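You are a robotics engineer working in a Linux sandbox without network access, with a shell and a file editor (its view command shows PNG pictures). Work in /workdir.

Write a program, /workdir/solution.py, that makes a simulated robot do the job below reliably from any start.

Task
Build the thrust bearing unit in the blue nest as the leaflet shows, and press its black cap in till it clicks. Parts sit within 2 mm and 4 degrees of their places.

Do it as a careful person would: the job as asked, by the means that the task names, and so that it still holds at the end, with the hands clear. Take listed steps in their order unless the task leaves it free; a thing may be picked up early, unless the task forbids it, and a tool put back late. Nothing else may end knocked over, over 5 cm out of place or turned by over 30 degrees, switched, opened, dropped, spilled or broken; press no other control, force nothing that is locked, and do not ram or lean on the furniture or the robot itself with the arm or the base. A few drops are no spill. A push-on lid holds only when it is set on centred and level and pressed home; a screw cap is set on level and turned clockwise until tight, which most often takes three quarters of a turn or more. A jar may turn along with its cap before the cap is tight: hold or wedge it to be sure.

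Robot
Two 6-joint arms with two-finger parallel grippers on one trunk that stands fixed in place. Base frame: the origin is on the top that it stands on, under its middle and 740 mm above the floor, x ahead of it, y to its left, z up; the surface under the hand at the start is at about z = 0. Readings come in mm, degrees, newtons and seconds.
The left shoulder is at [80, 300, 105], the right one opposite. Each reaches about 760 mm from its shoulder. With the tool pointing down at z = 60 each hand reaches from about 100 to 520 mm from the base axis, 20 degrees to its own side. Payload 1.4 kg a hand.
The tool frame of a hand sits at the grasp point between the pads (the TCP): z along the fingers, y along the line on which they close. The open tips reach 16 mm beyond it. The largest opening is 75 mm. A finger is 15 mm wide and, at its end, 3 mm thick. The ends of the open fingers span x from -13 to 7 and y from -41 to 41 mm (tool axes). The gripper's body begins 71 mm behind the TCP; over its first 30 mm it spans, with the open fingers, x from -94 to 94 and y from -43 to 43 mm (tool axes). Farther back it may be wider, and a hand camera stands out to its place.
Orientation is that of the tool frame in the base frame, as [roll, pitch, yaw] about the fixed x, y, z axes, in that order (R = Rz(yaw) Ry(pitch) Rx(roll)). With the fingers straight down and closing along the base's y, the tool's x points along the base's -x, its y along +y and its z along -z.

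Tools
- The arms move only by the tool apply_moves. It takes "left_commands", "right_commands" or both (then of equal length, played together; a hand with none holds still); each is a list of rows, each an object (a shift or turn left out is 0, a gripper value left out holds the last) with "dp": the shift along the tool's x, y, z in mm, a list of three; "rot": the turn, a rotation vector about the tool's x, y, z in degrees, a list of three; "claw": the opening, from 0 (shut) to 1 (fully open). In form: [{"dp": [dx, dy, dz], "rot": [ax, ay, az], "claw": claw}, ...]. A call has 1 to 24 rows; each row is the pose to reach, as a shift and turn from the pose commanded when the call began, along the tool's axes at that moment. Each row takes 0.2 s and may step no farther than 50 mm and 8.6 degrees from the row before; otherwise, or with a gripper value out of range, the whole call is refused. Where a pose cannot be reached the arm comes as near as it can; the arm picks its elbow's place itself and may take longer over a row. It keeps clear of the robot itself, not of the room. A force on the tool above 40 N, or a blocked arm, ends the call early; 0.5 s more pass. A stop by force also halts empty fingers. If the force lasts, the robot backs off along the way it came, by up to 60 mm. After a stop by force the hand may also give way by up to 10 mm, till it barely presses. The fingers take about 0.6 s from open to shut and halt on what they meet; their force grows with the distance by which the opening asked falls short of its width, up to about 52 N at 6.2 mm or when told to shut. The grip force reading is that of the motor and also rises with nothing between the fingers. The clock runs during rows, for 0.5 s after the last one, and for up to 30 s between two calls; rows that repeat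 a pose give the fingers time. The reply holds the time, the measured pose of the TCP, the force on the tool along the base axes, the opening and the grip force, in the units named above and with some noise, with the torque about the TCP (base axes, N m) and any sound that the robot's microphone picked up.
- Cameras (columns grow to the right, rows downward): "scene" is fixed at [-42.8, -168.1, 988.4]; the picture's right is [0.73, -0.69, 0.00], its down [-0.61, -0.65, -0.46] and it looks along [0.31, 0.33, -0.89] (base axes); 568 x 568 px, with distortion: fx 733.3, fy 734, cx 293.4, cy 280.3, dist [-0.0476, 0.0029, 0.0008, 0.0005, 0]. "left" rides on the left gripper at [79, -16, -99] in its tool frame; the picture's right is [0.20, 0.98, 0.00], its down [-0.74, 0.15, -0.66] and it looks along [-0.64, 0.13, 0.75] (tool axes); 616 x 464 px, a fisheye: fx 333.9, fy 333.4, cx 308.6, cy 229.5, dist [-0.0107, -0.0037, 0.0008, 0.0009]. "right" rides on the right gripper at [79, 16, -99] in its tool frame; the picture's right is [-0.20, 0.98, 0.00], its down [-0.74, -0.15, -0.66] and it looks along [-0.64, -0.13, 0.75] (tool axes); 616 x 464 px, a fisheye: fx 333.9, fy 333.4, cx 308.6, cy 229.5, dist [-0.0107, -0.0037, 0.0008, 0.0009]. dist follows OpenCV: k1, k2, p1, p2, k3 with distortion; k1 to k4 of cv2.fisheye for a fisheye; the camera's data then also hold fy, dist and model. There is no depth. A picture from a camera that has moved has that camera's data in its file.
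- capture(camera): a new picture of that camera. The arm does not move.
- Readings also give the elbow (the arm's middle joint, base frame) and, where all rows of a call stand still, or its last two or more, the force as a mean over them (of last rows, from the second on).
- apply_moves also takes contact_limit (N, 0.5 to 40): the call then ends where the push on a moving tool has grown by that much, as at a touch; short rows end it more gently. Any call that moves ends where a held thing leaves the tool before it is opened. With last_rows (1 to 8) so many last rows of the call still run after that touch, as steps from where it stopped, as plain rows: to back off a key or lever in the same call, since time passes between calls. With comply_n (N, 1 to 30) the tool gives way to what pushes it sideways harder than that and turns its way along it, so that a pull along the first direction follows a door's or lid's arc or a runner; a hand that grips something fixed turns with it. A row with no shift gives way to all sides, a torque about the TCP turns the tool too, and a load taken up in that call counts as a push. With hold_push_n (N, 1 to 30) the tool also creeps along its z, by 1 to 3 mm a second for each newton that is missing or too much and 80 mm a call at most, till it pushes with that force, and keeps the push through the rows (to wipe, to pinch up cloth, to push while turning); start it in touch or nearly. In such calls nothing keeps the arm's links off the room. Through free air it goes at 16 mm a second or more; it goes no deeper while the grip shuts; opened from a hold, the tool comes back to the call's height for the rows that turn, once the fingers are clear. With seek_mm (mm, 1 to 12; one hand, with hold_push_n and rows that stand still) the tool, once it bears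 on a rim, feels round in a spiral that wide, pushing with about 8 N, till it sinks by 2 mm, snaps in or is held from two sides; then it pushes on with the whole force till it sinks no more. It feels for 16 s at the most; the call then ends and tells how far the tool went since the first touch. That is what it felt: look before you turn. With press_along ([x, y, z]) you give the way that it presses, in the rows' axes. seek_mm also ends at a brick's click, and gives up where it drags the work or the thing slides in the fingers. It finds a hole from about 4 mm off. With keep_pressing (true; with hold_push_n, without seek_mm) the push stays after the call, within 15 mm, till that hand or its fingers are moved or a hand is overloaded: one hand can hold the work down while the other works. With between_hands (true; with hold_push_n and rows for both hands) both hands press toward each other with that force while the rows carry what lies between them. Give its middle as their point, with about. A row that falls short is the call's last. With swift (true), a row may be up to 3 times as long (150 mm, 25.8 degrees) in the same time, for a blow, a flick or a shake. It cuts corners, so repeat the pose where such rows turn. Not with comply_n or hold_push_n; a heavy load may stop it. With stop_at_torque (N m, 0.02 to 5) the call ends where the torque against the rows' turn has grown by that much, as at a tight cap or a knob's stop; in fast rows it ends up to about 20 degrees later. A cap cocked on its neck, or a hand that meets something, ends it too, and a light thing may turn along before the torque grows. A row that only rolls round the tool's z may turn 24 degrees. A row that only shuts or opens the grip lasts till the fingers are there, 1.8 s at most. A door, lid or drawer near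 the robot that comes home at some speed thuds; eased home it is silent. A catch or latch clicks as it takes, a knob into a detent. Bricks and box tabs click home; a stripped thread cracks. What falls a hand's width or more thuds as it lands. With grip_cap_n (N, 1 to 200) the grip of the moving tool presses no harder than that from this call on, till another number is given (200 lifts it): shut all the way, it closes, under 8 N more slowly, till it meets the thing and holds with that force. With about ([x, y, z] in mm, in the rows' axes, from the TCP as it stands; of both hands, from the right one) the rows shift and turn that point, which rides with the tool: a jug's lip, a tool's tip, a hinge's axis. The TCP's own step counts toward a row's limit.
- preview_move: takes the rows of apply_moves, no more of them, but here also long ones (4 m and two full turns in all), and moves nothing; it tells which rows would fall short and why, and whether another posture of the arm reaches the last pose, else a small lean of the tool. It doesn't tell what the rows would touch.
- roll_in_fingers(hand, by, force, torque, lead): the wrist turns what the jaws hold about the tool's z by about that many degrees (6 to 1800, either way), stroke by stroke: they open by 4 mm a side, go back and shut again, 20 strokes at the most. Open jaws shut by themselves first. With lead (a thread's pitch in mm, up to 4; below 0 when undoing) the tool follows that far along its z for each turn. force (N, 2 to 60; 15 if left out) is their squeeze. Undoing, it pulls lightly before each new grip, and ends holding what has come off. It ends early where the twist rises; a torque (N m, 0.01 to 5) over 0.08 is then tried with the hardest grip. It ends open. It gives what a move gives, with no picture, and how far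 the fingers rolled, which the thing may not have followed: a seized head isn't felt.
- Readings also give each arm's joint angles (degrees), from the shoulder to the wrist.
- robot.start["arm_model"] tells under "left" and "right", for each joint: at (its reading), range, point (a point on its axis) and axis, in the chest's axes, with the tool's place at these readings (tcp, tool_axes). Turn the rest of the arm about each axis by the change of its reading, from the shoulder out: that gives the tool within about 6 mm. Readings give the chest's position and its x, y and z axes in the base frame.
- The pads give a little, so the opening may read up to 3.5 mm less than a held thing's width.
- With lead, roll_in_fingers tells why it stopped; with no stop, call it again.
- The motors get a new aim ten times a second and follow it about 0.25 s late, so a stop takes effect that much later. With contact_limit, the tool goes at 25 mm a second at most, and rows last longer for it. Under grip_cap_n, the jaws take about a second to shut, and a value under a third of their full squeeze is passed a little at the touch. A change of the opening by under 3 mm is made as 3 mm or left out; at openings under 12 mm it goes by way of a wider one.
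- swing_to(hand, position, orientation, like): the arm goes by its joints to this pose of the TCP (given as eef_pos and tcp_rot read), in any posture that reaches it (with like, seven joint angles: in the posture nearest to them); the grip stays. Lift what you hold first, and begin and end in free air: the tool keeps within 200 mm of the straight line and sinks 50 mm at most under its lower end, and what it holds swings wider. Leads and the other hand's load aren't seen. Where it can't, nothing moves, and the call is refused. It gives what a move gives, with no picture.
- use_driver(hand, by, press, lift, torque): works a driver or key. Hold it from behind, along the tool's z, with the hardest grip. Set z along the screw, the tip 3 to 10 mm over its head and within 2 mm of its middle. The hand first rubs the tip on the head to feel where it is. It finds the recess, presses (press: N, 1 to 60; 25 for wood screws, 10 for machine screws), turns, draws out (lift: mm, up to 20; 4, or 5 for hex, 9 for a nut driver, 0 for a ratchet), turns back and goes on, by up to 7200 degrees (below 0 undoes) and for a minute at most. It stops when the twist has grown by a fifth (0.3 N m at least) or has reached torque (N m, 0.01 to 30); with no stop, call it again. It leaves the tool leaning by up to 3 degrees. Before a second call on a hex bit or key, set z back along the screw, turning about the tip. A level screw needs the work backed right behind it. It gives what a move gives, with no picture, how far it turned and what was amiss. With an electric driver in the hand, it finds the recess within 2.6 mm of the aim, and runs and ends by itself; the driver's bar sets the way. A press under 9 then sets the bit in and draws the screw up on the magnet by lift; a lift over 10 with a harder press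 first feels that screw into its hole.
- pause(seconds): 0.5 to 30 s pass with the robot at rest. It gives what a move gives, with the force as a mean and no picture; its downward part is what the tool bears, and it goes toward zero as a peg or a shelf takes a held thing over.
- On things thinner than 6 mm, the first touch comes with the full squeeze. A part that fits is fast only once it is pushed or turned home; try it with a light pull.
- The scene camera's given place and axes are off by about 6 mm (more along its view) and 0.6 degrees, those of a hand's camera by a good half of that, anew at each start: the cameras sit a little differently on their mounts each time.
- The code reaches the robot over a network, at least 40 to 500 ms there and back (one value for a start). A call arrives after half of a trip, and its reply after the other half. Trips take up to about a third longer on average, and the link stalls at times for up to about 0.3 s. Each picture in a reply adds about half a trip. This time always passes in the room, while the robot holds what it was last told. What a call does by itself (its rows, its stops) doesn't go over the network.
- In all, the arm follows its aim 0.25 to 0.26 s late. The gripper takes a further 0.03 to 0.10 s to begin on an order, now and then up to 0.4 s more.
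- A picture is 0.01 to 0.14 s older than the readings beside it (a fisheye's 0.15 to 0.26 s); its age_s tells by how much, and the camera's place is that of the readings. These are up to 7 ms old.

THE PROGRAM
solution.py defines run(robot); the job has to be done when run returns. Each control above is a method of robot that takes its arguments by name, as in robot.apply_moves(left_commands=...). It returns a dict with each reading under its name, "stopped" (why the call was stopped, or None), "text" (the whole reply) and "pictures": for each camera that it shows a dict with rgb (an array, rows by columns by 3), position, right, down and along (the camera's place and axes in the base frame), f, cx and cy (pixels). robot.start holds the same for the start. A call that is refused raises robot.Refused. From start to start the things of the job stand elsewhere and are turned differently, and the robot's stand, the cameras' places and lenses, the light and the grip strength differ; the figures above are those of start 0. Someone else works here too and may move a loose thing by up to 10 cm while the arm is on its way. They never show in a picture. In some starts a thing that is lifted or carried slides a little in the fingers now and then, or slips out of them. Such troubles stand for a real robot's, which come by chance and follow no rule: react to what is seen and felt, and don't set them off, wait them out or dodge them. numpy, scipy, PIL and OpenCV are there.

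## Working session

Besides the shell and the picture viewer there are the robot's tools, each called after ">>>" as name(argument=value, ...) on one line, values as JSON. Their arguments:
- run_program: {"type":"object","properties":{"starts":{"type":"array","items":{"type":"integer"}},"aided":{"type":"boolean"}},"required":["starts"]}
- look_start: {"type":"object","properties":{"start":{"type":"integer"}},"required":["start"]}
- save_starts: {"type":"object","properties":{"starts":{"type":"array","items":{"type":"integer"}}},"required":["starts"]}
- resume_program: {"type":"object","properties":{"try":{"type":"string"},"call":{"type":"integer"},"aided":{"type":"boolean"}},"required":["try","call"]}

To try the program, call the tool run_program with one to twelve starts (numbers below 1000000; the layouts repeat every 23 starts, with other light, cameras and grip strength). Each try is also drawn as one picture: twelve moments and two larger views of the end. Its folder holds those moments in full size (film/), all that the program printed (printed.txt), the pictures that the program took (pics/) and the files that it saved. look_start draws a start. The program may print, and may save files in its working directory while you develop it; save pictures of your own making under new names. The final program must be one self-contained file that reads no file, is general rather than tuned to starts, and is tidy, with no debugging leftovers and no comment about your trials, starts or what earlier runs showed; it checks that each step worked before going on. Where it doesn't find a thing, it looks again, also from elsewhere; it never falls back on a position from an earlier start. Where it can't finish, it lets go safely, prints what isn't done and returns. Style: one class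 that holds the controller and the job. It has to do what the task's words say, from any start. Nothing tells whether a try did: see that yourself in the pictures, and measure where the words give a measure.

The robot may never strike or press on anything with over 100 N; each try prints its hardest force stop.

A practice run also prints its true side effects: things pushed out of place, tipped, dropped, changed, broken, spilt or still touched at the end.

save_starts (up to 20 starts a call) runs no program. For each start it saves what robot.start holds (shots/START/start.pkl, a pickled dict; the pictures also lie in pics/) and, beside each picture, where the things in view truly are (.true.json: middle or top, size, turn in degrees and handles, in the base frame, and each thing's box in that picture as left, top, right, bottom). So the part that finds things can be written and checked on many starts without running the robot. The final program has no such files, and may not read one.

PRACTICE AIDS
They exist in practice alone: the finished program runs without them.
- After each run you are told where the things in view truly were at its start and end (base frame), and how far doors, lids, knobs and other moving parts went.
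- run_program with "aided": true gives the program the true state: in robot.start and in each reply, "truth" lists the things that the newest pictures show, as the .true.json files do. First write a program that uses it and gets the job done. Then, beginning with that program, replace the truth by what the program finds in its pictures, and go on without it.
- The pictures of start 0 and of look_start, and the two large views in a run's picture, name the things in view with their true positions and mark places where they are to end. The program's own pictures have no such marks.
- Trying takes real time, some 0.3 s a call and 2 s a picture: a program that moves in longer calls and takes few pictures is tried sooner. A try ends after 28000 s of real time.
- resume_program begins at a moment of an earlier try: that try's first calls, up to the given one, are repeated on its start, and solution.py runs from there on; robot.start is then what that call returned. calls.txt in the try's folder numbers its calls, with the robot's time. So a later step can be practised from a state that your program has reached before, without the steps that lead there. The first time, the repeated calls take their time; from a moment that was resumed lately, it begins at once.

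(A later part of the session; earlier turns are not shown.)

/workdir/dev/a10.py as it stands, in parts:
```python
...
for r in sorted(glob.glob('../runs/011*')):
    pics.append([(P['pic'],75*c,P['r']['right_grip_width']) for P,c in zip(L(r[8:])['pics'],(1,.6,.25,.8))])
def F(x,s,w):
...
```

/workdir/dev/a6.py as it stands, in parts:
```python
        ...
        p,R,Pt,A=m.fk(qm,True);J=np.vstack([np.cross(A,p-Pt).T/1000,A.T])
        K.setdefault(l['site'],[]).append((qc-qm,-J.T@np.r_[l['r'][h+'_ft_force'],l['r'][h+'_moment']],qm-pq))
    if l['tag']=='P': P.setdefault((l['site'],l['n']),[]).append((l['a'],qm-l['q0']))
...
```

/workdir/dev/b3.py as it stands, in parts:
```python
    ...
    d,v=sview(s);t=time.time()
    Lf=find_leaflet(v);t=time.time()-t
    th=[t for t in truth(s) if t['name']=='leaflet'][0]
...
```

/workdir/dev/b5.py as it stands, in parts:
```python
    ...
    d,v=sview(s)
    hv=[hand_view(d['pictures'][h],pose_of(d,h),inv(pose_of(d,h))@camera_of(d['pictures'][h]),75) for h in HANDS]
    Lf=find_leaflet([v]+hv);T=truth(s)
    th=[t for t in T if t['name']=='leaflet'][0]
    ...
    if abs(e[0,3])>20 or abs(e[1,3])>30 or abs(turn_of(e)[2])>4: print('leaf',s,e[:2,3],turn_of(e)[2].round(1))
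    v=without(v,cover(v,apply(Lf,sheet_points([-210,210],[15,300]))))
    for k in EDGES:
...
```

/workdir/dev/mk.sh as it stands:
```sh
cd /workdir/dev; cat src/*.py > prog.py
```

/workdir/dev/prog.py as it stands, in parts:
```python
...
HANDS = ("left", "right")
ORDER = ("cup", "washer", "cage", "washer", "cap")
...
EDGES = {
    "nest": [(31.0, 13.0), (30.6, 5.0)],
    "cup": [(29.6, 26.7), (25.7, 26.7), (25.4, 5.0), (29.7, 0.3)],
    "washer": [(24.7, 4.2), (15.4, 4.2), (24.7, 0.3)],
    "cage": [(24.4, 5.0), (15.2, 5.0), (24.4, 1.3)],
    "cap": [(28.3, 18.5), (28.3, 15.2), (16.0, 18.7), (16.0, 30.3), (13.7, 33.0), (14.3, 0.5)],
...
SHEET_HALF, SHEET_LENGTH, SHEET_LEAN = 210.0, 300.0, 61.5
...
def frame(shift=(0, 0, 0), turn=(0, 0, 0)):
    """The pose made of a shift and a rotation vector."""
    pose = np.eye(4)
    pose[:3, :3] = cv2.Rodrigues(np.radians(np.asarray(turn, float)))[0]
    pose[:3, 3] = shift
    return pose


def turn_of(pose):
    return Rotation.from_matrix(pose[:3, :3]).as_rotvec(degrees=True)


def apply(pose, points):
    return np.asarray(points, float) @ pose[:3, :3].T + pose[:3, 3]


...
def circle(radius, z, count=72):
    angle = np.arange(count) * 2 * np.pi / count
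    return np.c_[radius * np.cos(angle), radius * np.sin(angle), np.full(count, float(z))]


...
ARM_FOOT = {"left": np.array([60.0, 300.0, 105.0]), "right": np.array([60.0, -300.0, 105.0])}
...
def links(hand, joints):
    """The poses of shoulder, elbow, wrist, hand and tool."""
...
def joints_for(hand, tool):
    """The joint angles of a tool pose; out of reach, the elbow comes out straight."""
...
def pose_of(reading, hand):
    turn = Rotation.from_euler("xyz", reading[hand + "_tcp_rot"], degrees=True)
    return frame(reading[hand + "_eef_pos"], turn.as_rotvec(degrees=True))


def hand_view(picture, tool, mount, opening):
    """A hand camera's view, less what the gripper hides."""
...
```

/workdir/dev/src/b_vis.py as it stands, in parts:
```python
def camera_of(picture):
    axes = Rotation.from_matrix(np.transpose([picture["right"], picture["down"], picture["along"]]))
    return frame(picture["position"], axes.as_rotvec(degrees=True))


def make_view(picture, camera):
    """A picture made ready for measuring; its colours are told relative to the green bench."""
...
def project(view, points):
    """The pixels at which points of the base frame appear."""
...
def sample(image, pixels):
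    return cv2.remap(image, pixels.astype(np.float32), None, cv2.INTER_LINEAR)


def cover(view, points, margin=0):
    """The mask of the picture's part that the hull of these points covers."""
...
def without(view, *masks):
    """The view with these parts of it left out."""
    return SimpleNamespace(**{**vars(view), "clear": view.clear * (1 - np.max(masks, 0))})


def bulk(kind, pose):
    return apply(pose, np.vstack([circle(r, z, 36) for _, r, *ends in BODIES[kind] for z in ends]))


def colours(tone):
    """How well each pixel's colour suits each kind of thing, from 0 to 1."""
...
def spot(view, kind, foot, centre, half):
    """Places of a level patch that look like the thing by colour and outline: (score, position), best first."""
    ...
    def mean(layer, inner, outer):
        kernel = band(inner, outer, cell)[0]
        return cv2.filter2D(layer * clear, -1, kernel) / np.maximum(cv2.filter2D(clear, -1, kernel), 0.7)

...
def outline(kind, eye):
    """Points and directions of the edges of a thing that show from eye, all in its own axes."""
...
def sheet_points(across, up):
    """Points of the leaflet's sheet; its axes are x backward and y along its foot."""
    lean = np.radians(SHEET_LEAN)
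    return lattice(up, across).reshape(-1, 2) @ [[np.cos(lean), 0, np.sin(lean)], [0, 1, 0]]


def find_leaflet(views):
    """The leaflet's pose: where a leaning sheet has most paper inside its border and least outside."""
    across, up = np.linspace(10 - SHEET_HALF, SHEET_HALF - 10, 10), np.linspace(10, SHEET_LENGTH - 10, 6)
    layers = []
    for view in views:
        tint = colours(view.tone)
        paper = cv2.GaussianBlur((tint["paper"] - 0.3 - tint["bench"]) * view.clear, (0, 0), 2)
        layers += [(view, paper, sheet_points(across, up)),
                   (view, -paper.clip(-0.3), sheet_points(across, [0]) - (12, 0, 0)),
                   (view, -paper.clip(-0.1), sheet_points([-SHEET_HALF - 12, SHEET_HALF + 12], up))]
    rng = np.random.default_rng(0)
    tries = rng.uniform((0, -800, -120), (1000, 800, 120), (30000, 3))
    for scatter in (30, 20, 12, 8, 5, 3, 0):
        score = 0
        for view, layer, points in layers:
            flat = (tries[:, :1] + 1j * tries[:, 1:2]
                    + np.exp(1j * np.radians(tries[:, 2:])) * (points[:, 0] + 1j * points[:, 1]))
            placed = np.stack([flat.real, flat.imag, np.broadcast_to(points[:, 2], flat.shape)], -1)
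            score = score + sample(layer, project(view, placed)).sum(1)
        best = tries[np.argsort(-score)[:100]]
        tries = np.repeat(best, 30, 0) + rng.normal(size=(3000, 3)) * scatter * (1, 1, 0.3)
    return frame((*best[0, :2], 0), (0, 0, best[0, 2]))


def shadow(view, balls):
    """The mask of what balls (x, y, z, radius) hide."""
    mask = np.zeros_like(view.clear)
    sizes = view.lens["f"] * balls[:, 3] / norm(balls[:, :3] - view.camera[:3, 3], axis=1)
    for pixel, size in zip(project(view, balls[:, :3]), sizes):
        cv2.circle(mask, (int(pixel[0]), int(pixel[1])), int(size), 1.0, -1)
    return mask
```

```bash
cd /workdir/dev; python3 - <<'E'
s=open('src/b_vis.py').read()
a=s.index('def find_leaflet');b=s.index('def shadow')
s=s[:a]+'''def find_leaflet(view):
    """The leaflet's pose: where a sheet that faces the robot has most paper inside its border and least outside."""
    tint = colours(view.tone)
    paper = cv2.GaussianBlur((tint["paper"] - 0.2 - tint["bench"]) * view.clear, (0, 0), 2)
    across, up = np.linspace(10 - SHEET_HALF, SHEET_HALF - 10, 10), np.linspace(10, SHEET_LENGTH - 10, 6)
    layers = [(paper, sheet_points(across, up)), (-paper, sheet_points(across, [0]) - (12, 0, 0)),
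              (-paper.clip(-0.3), sheet_points([-SHEET_HALF - 12, SHEET_HALF + 12], up))]
    rng = np.random.default_rng(0)
    tries = rng.uniform((0, -700, -60), (900, 700, 60), (30000, 3))
    tries[:, 2] += np.degrees(np.arctan2(tries[:, 1], tries[:, 0]))
    for scatter in (30, 20, 12, 8, 5, 3, 0):
        score = 0
        for layer, points in layers:
            flat = (tries[:, :1] + 1j * tries[:, 1:2]
                    + np.exp(1j * np.radians(tries[:, 2:])) * (points[:, 0] + 1j * points[:, 1]))
            placed = np.stack([flat.real, flat.imag, np.broadcast_to(points[:, 2], flat.shape)], -1)
            score = score + sample(layer, project(view, placed)).sum(1)
        best = tries[np.argsort(-score)[:200]]
        tries = np.repeat(best, 25, 0) + rng.normal(size=(5000, 3)) * scatter * (1, 1, 0.3)
    return frame((*best[0, :2], 0), (0, 0, best[0, 2]))


'''+s[b:]
open('src/b_vis.py','w').write(s)
s=open('b5.py').read().replace('find_leaflet([v]+hv)','find_leaflet(v)').replace("    v=without(v,cover","    if len(sys.argv)>1: continue\n    v=without(v,cover")
open('b5.py','w').write(s)
E
cat > src/d_job.py <<'E'
WIDE = 75.0
JOINT_LAG = np.array([0.5, 1.3, 1.0, 1.2, 1.1, 0.8])
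JOINT_SAG = np.array([0, 0.25, 0.15, 0, 0, 0])
PAD = np.array([2.5, 0, 13.5])
GRIP_HEIGHT = {"cup": 18.0, "washer": 2.2, "cage": 3.0, "cap": 25.0}


def stance(hand, pose):
    """A round thing's pose, turned about its axis so that x points away from the arm."""
    x, y, _ = pose[:3, :3].T @ ((pose[:3, 3] - ARM_FOOT[hand]) * (1, 1, 0))
    return pose @ frame(turn=(0, 0, np.degrees(np.arctan2(y, x))))


def grasp(kind, lean):
    """The tool's pose in a part's axes, the fingertips leaning away from the arm."""
    return frame((0, 0, GRIP_HEIGHT[kind]), (0, 180 - lean, 0)) @ frame(-PAD)


def raised(pose, height):
    return frame((0, 0, height)) @ pose


def between(start, goal, step, turn_step):
    """Evenly spaced poses on the straight way from start to goal, without start."""
    shift, turn = goal[:3, 3] - start[:3, 3], turn_of(inv(start) @ goal)
    count = int(max(norm(shift) / step, norm(turn) / turn_step)) + 1
    return [frame(shift * k / count) @ start @ frame(turn=turn * k / count) for k in range(1, count + 1)]


class BearingJob:
    """Drives the two arms and builds the unit."""

    def __init__(self, robot):
        self.robot = robot
        self.reading = robot.start
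        self.arms = {hand: SimpleNamespace(
            command=self.tool(hand), opening=WIDE, lag=np.tile(JOINT_LAG, (3, 1)), stick=np.tile(JOINT_LAG, (3, 1)),
            given_mount=inv(self.tool(hand)) @ camera_of(robot.start["pictures"][hand]),
            mount=None, finger_pictures=[]) for hand in HANDS}

    def tool(self, hand):
        return pose_of(self.reading, hand)

    def joints(self, hand):
        return joints_for(hand, self.tool(hand))

    def send(self, hand, joint_rows, **options):
        """Plays rows of joint angles."""
        arm, poses = self.arms[hand], []
        for joints in joint_rows:
            poses += between(poses[-1] if poses else arm.command, links(hand, joints - JOINT_SAG)[-1], 49, 8.4)
        for first in range(0, len(poses), 24):
            moves = inv(arm.command) @ poses[first:first + 24]
            rows = [{"dp": move[:3, 3].tolist(), "rot": turn_of(move).tolist(), "claw": arm.opening / WIDE}
                    for move in moves]
            self.reading = self.robot.apply_moves(**{hand + "_commands": rows}, **options)
            arm.command = arm.command @ moves[-1]
            if self.reading["stopped"]:
                arm.command = self.tool(hand)
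                return

    def relax(self, hand):
        """Sets the command afresh to where the arm is."""
        command = links(hand, self.joints(hand) - JOINT_SAG)[-1]
        self.reading = self.robot.swing_to(
            hand=hand, position=command[:3, 3].tolist(),
            orientation=Rotation.from_matrix(command[:3, :3]).as_euler("xyz", degrees=True).tolist())
        self.arms[hand].command = command

    def glide(self, hand, goal, step=30.0):
        """Moves straight to a pose, leading each joint by as much as its friction holds it back."""
        arm = self.arms[hand]
        path = np.array([joints_for(hand, pose) for pose in [self.tool(hand)] + between(self.tool(hand), goal, step, 5)])
        steps = np.diff(path, axis=0)
        ways = (np.sign(steps) * (abs(steps) * len(steps) > 0.15)).astype(int)
        rows = list(path[1:] + ways * arm.lag[ways, range(6)])
        self.send(hand, rows + [rows[-1]] * 3 + [path[-1]])
        short = (path[-1] - self.joints(hand)) * ways[-1]
        arm.lag[ways[-1], range(6)] += 0.5 * short.clip(-0.4, 0.4) * (abs(steps[-1]) > 0.3)

    def settle(self, hand, goal, near=0.3, near_height=0.7):
        """Brings the fingertips to where they are in a pose, by short nudges of shoulder and wrist."""
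        arm, used = self.arms[hand], [1, 3, 4]
        for _ in range(16):
            joints, tip = self.joints(hand), apply(self.tool(hand), PAD)
            miss = apply(goal, PAD) - tip
            if norm(miss[:2]) < near and abs(miss[2]) < near_height:
                return
            levers = np.array([apply(links(hand, joints + step)[-1], PAD) - tip for step in np.eye(6)[used]])
            wanted = np.linalg.solve(levers.T, miss)
            if abs(wanted[0] * levers[0, 2]) < 0.9 * near_height:
                wanted = np.r_[0, np.linalg.solve(levers[1:, :2].T, miss[:2])]
            ways = (np.sign(wanted) * (abs(wanted) * norm(levers, axis=1) > 0.6 * near)).astype(int)
            push, aim = joints.copy(), joints.copy()
            push[used] += ways * (arm.stick[ways, used] + abs(wanted) / 0.75)
            aim[used] += wanted
            self.send(hand, [push, push, push, aim])
            short = (aim - self.joints(hand))[used] * ways
            arm.stick[ways, used] += 0.7 * short.clip(-0.2, 0.2)

    def jaws(self, hand, opening):
        self.arms[hand].opening = opening
        self.send(hand, [self.joints(hand)] * 5)

    def look(self, hand):
        """A view from a hand's camera; pictures of the open fingers tell how the camera sits."""
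        arm = self.arms[hand]
        picture = self.robot.capture(camera=hand)["pictures"][hand]
        if arm.opening == WIDE and len(arm.finger_pictures) < 8:
            arm.finger_pictures.append(picture["rgb"])
            blend = make_view({**picture, "rgb": np.mean(arm.finger_pictures, 0)}, arm.given_mount)
            arm.mount = inv(fit(blend, "fingers", np.eye(4), (4, 3, 4, 0.4, 0.4, 0.4), 24)[0]) @ arm.given_mount
        return hand_view(picture, self.tool(hand), arm.mount, self.reading[hand + "_grip_width"])


def run(robot):
    BearingJob(robot).build()
E
sh mk.sh; python3 b5.py x
cat > dbg.py <<'E'
"""dev hooks: logs calls and fits, saves overlays"""
import prog,pickle,os,time
from prog import *
np.set_printoptions(precision=2,suppress=True,linewidth=200)
FITS=[];N=[0]
def overlay(view,kind,pose,size=420,label=''):
    P,_=prog.outline(kind,(inv(pose)@view.camera)[:3,3]);uv=project(view,apply(pose,P))
    ok=sample(view.clear,uv[None])[0]>.99
    c=(uv.min(0)+uv.max(0))/2;r=max((uv.max(0)-uv.min(0)).max()/2+14,30);k=size/2/r
    im=cv2.warpAffine(view.lens['rgb'][...,::-1].astype(np.uint8),np.array([[k,0,size/2-k*c[0]],[0,k,size/2-k*c[1]]]),(size,size),flags=cv2.INTER_CUBIC)
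    im=(255*(im/255.)**.7).astype(np.uint8)
    for q,o in zip(uv,ok):
        if o: cv2.circle(im,tuple((((q-c)*k+size/2)*8).astype(int)),6,(0,0,255),-1,cv2.LINE_AA,3)
    cv2.putText(im,label,(3,16),0,.55,(0,255,255),2)
    return im
_fit=prog.fit
def fit(view,kind,guess,spread,*a,**k):
    pose,s=_fit(view,kind,guess,spread,*a,**k);d=inv(guess)@pose;N[0]+=1
    print(f'    fit#{N[0]} {kind} sup {s:.2f} at',pose[:3,3],'tilt',np.degrees(pose[:2,2]),'d',d[:3,3],turn_of(d))
    os.makedirs('fits',exist_ok=True)
    cv2.imwrite(f'fit{N[0]:03d}_{kind}.jpg',overlay(view,kind,pose,label=f'{N[0]} {kind} {s:.2f}'))
    FITS.append(dict(n=N[0],lens={**view.lens,'rgb':cv2.imencode('.png',view.lens['rgb'].astype(np.uint8))[1]},camera=view.camera,clear=np.packbits(view.clear>.5),kind=kind,guess=guess,spread=spread,a=a,pose=pose,s=s))
    return pose,s
prog.fit=fit
def save(): pickle.dump(FITS,open('fits.pkl','wb'))
class Spy:
    def __init__(s,r): s.r=r;s.n=0
    def __getattr__(s,k):
        f=getattr(s.r,k)
        if k in('start','Refused'): return f
        def g(**kw):
            s.n+=1;o=f(**kw)
            ex=[l for l in o.get('text','').split('\n') if not l.startswith(('left_','right_','chest','time_s'))] if k not in('capture','preview_move') else []
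            if o.get('stopped') or ex: print('   !call',s.n,k,o.get('stopped'),[e[:300] for e in ex])
            return o
        return g
def traced(cls,verbose=True):
    class T(cls):
        def glide(s,hand,goal,*a,**k):
            r=super().glide(hand,goal,*a,**k)
            if verbose: print(f'  c{s.robot.n} glide',hand,goal[:3,3],'miss',s.tool(hand)[:3,3]-goal[:3,3],'dq',s.joints(hand)-joints_for(hand,goal))
            return r
        def settle(s,hand,goal,*a,**k):
            n=s.robot.n;r=super().settle(hand,goal,*a,**k)
            print(f'  c{s.robot.n} settle {s.robot.n-n} calls miss',apply(s.tool(hand),PAD)-apply(goal,PAD),'rot',turn_of(inv(goal)@s.tool(hand)))
            return r
        def jaws(s,hand,*a,**k):
            t=s.tool(hand);r=super().jaws(hand,*a,**k)
            print(f'  c{s.robot.n} jaws',a,s.reading[hand+'_grip_width'],s.reading[hand+'_grip_force'],'moved',(inv(t)@s.tool(hand))[:3,3]);return r
    return T
E
cat > e1.py <<'E'
from dbg import *
class E(traced(BearingJob)):
    def find(s,hand,kind,foot,at,level):
        v=s.look(hand);c=spot(v,kind,foot,at,20);print('spot',kind,c[:3])
        p=min((p for a,p in c if a>.6*c[0][0]),key=lambda p:norm(p[:2]-at[:2]))
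        if kind=='nest':
            return max((fit(v,kind,frame(p)@level@frame(turn=(0,0,y)),(10,10,10,3,3,10),20) for y in range(0,180,30)),key=lambda r:r[1])[0]
        return fit(v,kind,stance(hand,frame(p)@level),(10,10,10,1.5,1.5,.01))[0]
    def build(s):
        v=make_view(s.reading['pictures']['scene'],camera_of(s.reading['pictures']['scene']))
        v=without(v,cover(v,apply(find_leaflet(v),sheet_points([-210,210],[15,300]))))
        C={k:[p for a,p in spot(v,k,22 if k in('washer','cage') else 0,(350,0),400)] for k in EDGES}
        home={h:frame(ARM_FOOT[h]+(200,0,15),(0,175,0)) for h in HANDS}
        for h in HANDS: s.relax(h);s.look(h);s.glide(h,home[h])
        nests={};foot=0;prev=None
        for kind in ORDER:
            at=C[kind].pop(0);hand='left' if at[1]>C['nest'][0][1] else 'right';lean=10
            print('=====',kind,hand,at)
            if prev and prev!=hand: s.glide(prev,home[prev])
            prev=hand
            if hand not in nests:
                s.glide(hand,raised(stance(hand,frame(C['nest'][0]))@grasp('cup',lean),70))
                nests[hand]=s.find(hand,'nest',0,C['nest'][0],np.eye(4))
            nest=nests[hand];level=frame(turn=np.degrees(np.cross((0,0,1),nest[:3,2])))
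            s.glide(hand,raised(stance(hand,frame(at+(0,0,nest[2,3]))@level)@grasp(kind,lean),60))
            part=s.find(hand,kind,at[2]+nest[2,3],at,level)
            s.glide(hand,raised(part@grasp(kind,lean),22),12)
            part=stance(hand,fit(s.look(hand),kind,part,(2,2,2,1,1,.01),8)[0])
            s.glide(hand,part@grasp(kind,lean),8)
            part=stance(hand,fit(s.look(hand),kind,part,(2,2,2,1,1,.01),8)[0])
            s.settle(hand,part@grasp(kind,lean),.6,.6)
            part=fit(s.look(hand),kind,part,(2,2,2,1,1,.01),8)[0]
            s.jaws(hand,0)
            part=fit(s.look(hand),kind,part,(2,2,2,1,1,.01),8)[0]
            held=inv(s.tool(hand))@part
            e=grasp(kind,lean)@held;print('HELD',e[:3,3],turn_of(e))
            s.glide(hand,frame(part[:3,2]*12)@s.tool(hand),3)
            s.glide(hand,raised(s.tool(hand),50),20)
            s.looks=None
            held=inv(s.tool(hand))@fit(s.look(hand),kind,s.tool(hand)@held,(2,1,2,2,5,.01),10)[0]
            e=grasp(kind,lean)@held;print('HELD',e[:3,3],turn_of(e))
            mouth,dip,off,gap={'cup':(13,4,1,5),'washer':(32,12,1,8),'cage':(31,12,1,8),'cap':(25,0,0,4)}[kind]
            seat=nest
            def goal(gap): return stance(hand,seat)@frame((off,0,mouth+gap),(0,-dip,0))@inv(held)
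            s.glide(hand,goal(45));s.glide(hand,goal(22),10)
            for stage in range(3):
                v=s.look(hand)
                held=inv(s.tool(hand))@fit(v,kind,s.tool(hand)@held,(1,.5,1,1,2,.01),6)[0]
                v=without(v,cover(v,bulk(kind,s.tool(hand)@held),3))
                if kind=='cup': seat=nest=fit(v,'nest',nest,(2,2,2,.5,.5,.5),8)[0]
                else:
                    nest=fit(without(v,cover(v,bulk('cup',nest@frame((0,0,5))),5)),'nest',nest,(2,2,2,.5,.5,.5),8)[0]
                    seat=fit(v,'cup',nest@frame((0,0,5)),(.5,.5,.1,.05,.05,.01),5)[0]@frame((0,0,-5))
                if stage==0: s.glide(hand,goal(gap),5)
                if stage==1: s.settle(hand,goal(gap))
            def rel(t):
                e=inv(stance(hand,seat))@s.tool(hand)@held;print(f'REL c{s.robot.n}',t,e[:3,3]-(0,0,mouth),turn_of(e),s.reading[hand+'_ft_force'])
            rel('before')
            q=s.joints(hand);r=norm(seat[:2,3]-ARM_FOOT[hand][:2])-20
            depth=gap+{'cup':8,'cap':10}.get(kind,0)+3
            d=np.degrees(depth/r)+1.3
            rows=[q+np.eye(6)[1]*a for a in np.linspace(1,d,10)]
            s.send(hand,rows+rows[-1:]*2);rel('down');s.look(hand)
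            if dip:
                s.send(hand,[s.joints(hand)+(0,1,0,2.2,0,0)]*4);rel('nudge');s.look(hand)
            s.jaws(hand,s.reading[hand+'_grip_width']+8);rel('open');s.look(hand)
            s.glide(hand,raised(s.tool(hand),30),6);s.jaws(hand,75)
            s.glide(hand,raised(stance(hand,nest)@grasp('cup',lean),70));s.look(hand)
            nests[hand]=nest
            for t in s.robot.capture(camera='scene').get('truth',[]):
                if kind in t['name']: print(t)
        s.glide(hand,home[hand])
def run(robot):
    try: E(Spy(robot)).build()
    finally: save()
E
cat > ../solution.py <<'E'
import sys; sys.path.insert(0,'/workdir/dev')
from e1 import run
E
```

```text
leaf 4 [16.41 30.82] 1.1
leaf 6 [-342.47  682.35] 160.2
leaf 51 [22.9   3.94] -0.3
leaf 74 [24.04  5.96] -1.4
leaf 80 [-34.94 -25.87] -0.6
leaf 103 [164.89 121.14] -116.1
```

>>> run_program(starts=[10], aided=true)

```text
start 10: the program ran to its end; ended at 435 s after 243 calls; force stops 1, the hardest at 40 N; side effects: none; picture: runs/012_start10/film.png
truly, at the start (base frame, mm): plated bearing cup middle [206.0, -210.0, 14.0], turned 174.0 degrees; bearing washer middle [366.0, 138.0, 24.0], turned -62.0 degrees; roller cage middle [295.0, 272.0, 25.0], turned -62.0 degrees; bearing washer middle [331.0, 205.0, 24.0], turned -62.0 degrees; dust cap middle [332.0, -177.0, 17.0], turned 162.0 degrees; peg board middle [331.0, 205.0, 13.0], turned -62.0 degrees; leaflet middle [588.0, -10.0, 133.0], turned -88.0 degrees
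truly, at the end (base frame, mm): plated bearing cup middle [280.0, 0.0, 20.0], turned -170.0 degrees; bearing washer middle [280.0, 0.0, 16.0], turned -88.0 degrees; roller cage middle [280.0, 0.0, 22.0], turned -107.0 degrees; bearing washer middle [280.0, 0.0, 27.0], turned -97.0 degrees; dust cap middle [348.0, -117.0, 17.0], turned 165.0 degrees; peg board middle [330.0, 205.0, 13.0], turned -62.0 degrees; leaflet middle [588.0, -10.0, 133.0], turned -88.0 degrees
ow a turn about the tool's z of: [120.0, -120.0]", 'stops so far: 1, the hardest at 40 N']
   !call 230 apply_moves None ["right joints allow a turn about the tool's z of: [120.0, -120.0]", 'stops so far: 1, the hardest at 40 N']
   !call 231 apply_moves None ["right joints allow a turn about the tool's z of: [120.0, -120.0]", 'stops so far: 1, the hardest at 40 N']
   !call 232 apply_moves None ["right joints allow a turn about the tool's z of: [120.0, -120.0]", 'stops so far: 1, the hardest at 40 N']
  c232 settle 16 calls miss [1.29 2.3  0.32] rot [-0.56  0.55 -0.67]
    fit#98 cap sup 0.16 at [281.42  -3.48  29.66] tilt [3.66 1.01] d [ 0.17  0.12 -0.13] [-0.23  0.41  0.  ]
    fit#99 nest sup 0.96 at [279.18  -6.35   0.58] tilt [2.97 0.5 ] d [-0.49  0.74  0.04] [0.13 0.23 0.08]
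    fit#100 cup sup 0.38 at [278.59  -6.88   5.61] tilt [2.97 0.5 ] d [-0.57  0.85 -0.01] [-0. -0. -0.]
REL c233 before [3.49 0.63 4.19] [0.26 0.82 0.64] [-1.3, -2.1, -0.5]
   !call 234 apply_moves None ["right joints allow a turn about the tool's z of: [120.0, -120.0]", 'stops so far: 1, the hardest at 40 N']
REL c234 down [  1.5   -0.57 -15.33] [0.02 3.91 0.5 ] [-1.1, -2.9, 0.3]
   !call 236 apply_moves None ["right joints allow a turn about the tool's z of: [120.0, -120.0]", 'stops so far: 1, the hardest at 40 N']
  c236 jaws (8.0,) 8.1 0.1 moved [-0.63 -0.15 -0.7 ]
REL c236 open [  2.16  -0.61 -14.6 ] [-0.08  3.81  0.6 ] [-1.1, -2.6, -1.1]
   !call 238 apply_moves None ["right joints allow a turn about the tool's z of: [120.0, -120.0]", 'stops so far: 1, the hardest at 40 N']
  c238 glide right [280.5  -6.   66.7] miss [ 2.   2.7 -1.9] dq [ 0.02  0.86 -0.91  0.05  0.1   0.02]
   !call 239 apply_moves None ["right joints allow a turn about the tool's z of: [120.0, -120.0]", 'stops so far: 1, the hardest at 40 N']
  c239 jaws (75,) 75.1 0.0 moved [-2.09 -0.18 -1.72]
   !call 240 apply_moves None ["right joints allow a turn about the tool's z of: [120.0, -120.0]", 'stops so far: 1, the hardest at 40 N']
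  c240 glide right [280.9   -5.98 102.26] miss [ 2.1   0.18 -1.46] dq [ 0.02  0.46 -0.33 -0.01  0.44 -0.5 ]
{'name': 'dust cap', 'centre': [348.0, -117.0, 17.0], 'size': [57.0, 57.0, 33.0], 'yaw': 165.0, 'tilt': 0, 'foot_top_z': [0.0, 33.0]}
   !call 243 apply_moves None ["right joints allow a turn about the tool's z of: [120.0, -130.0]", 'stops so far: 1, the hardest at 40 N']
  c243 glide right [ 260. -300.  120.] miss [-0.5  1.8 -1.6] dq [ 0.79 -0.29  0.58 -0.49  0.44  0.39]
```

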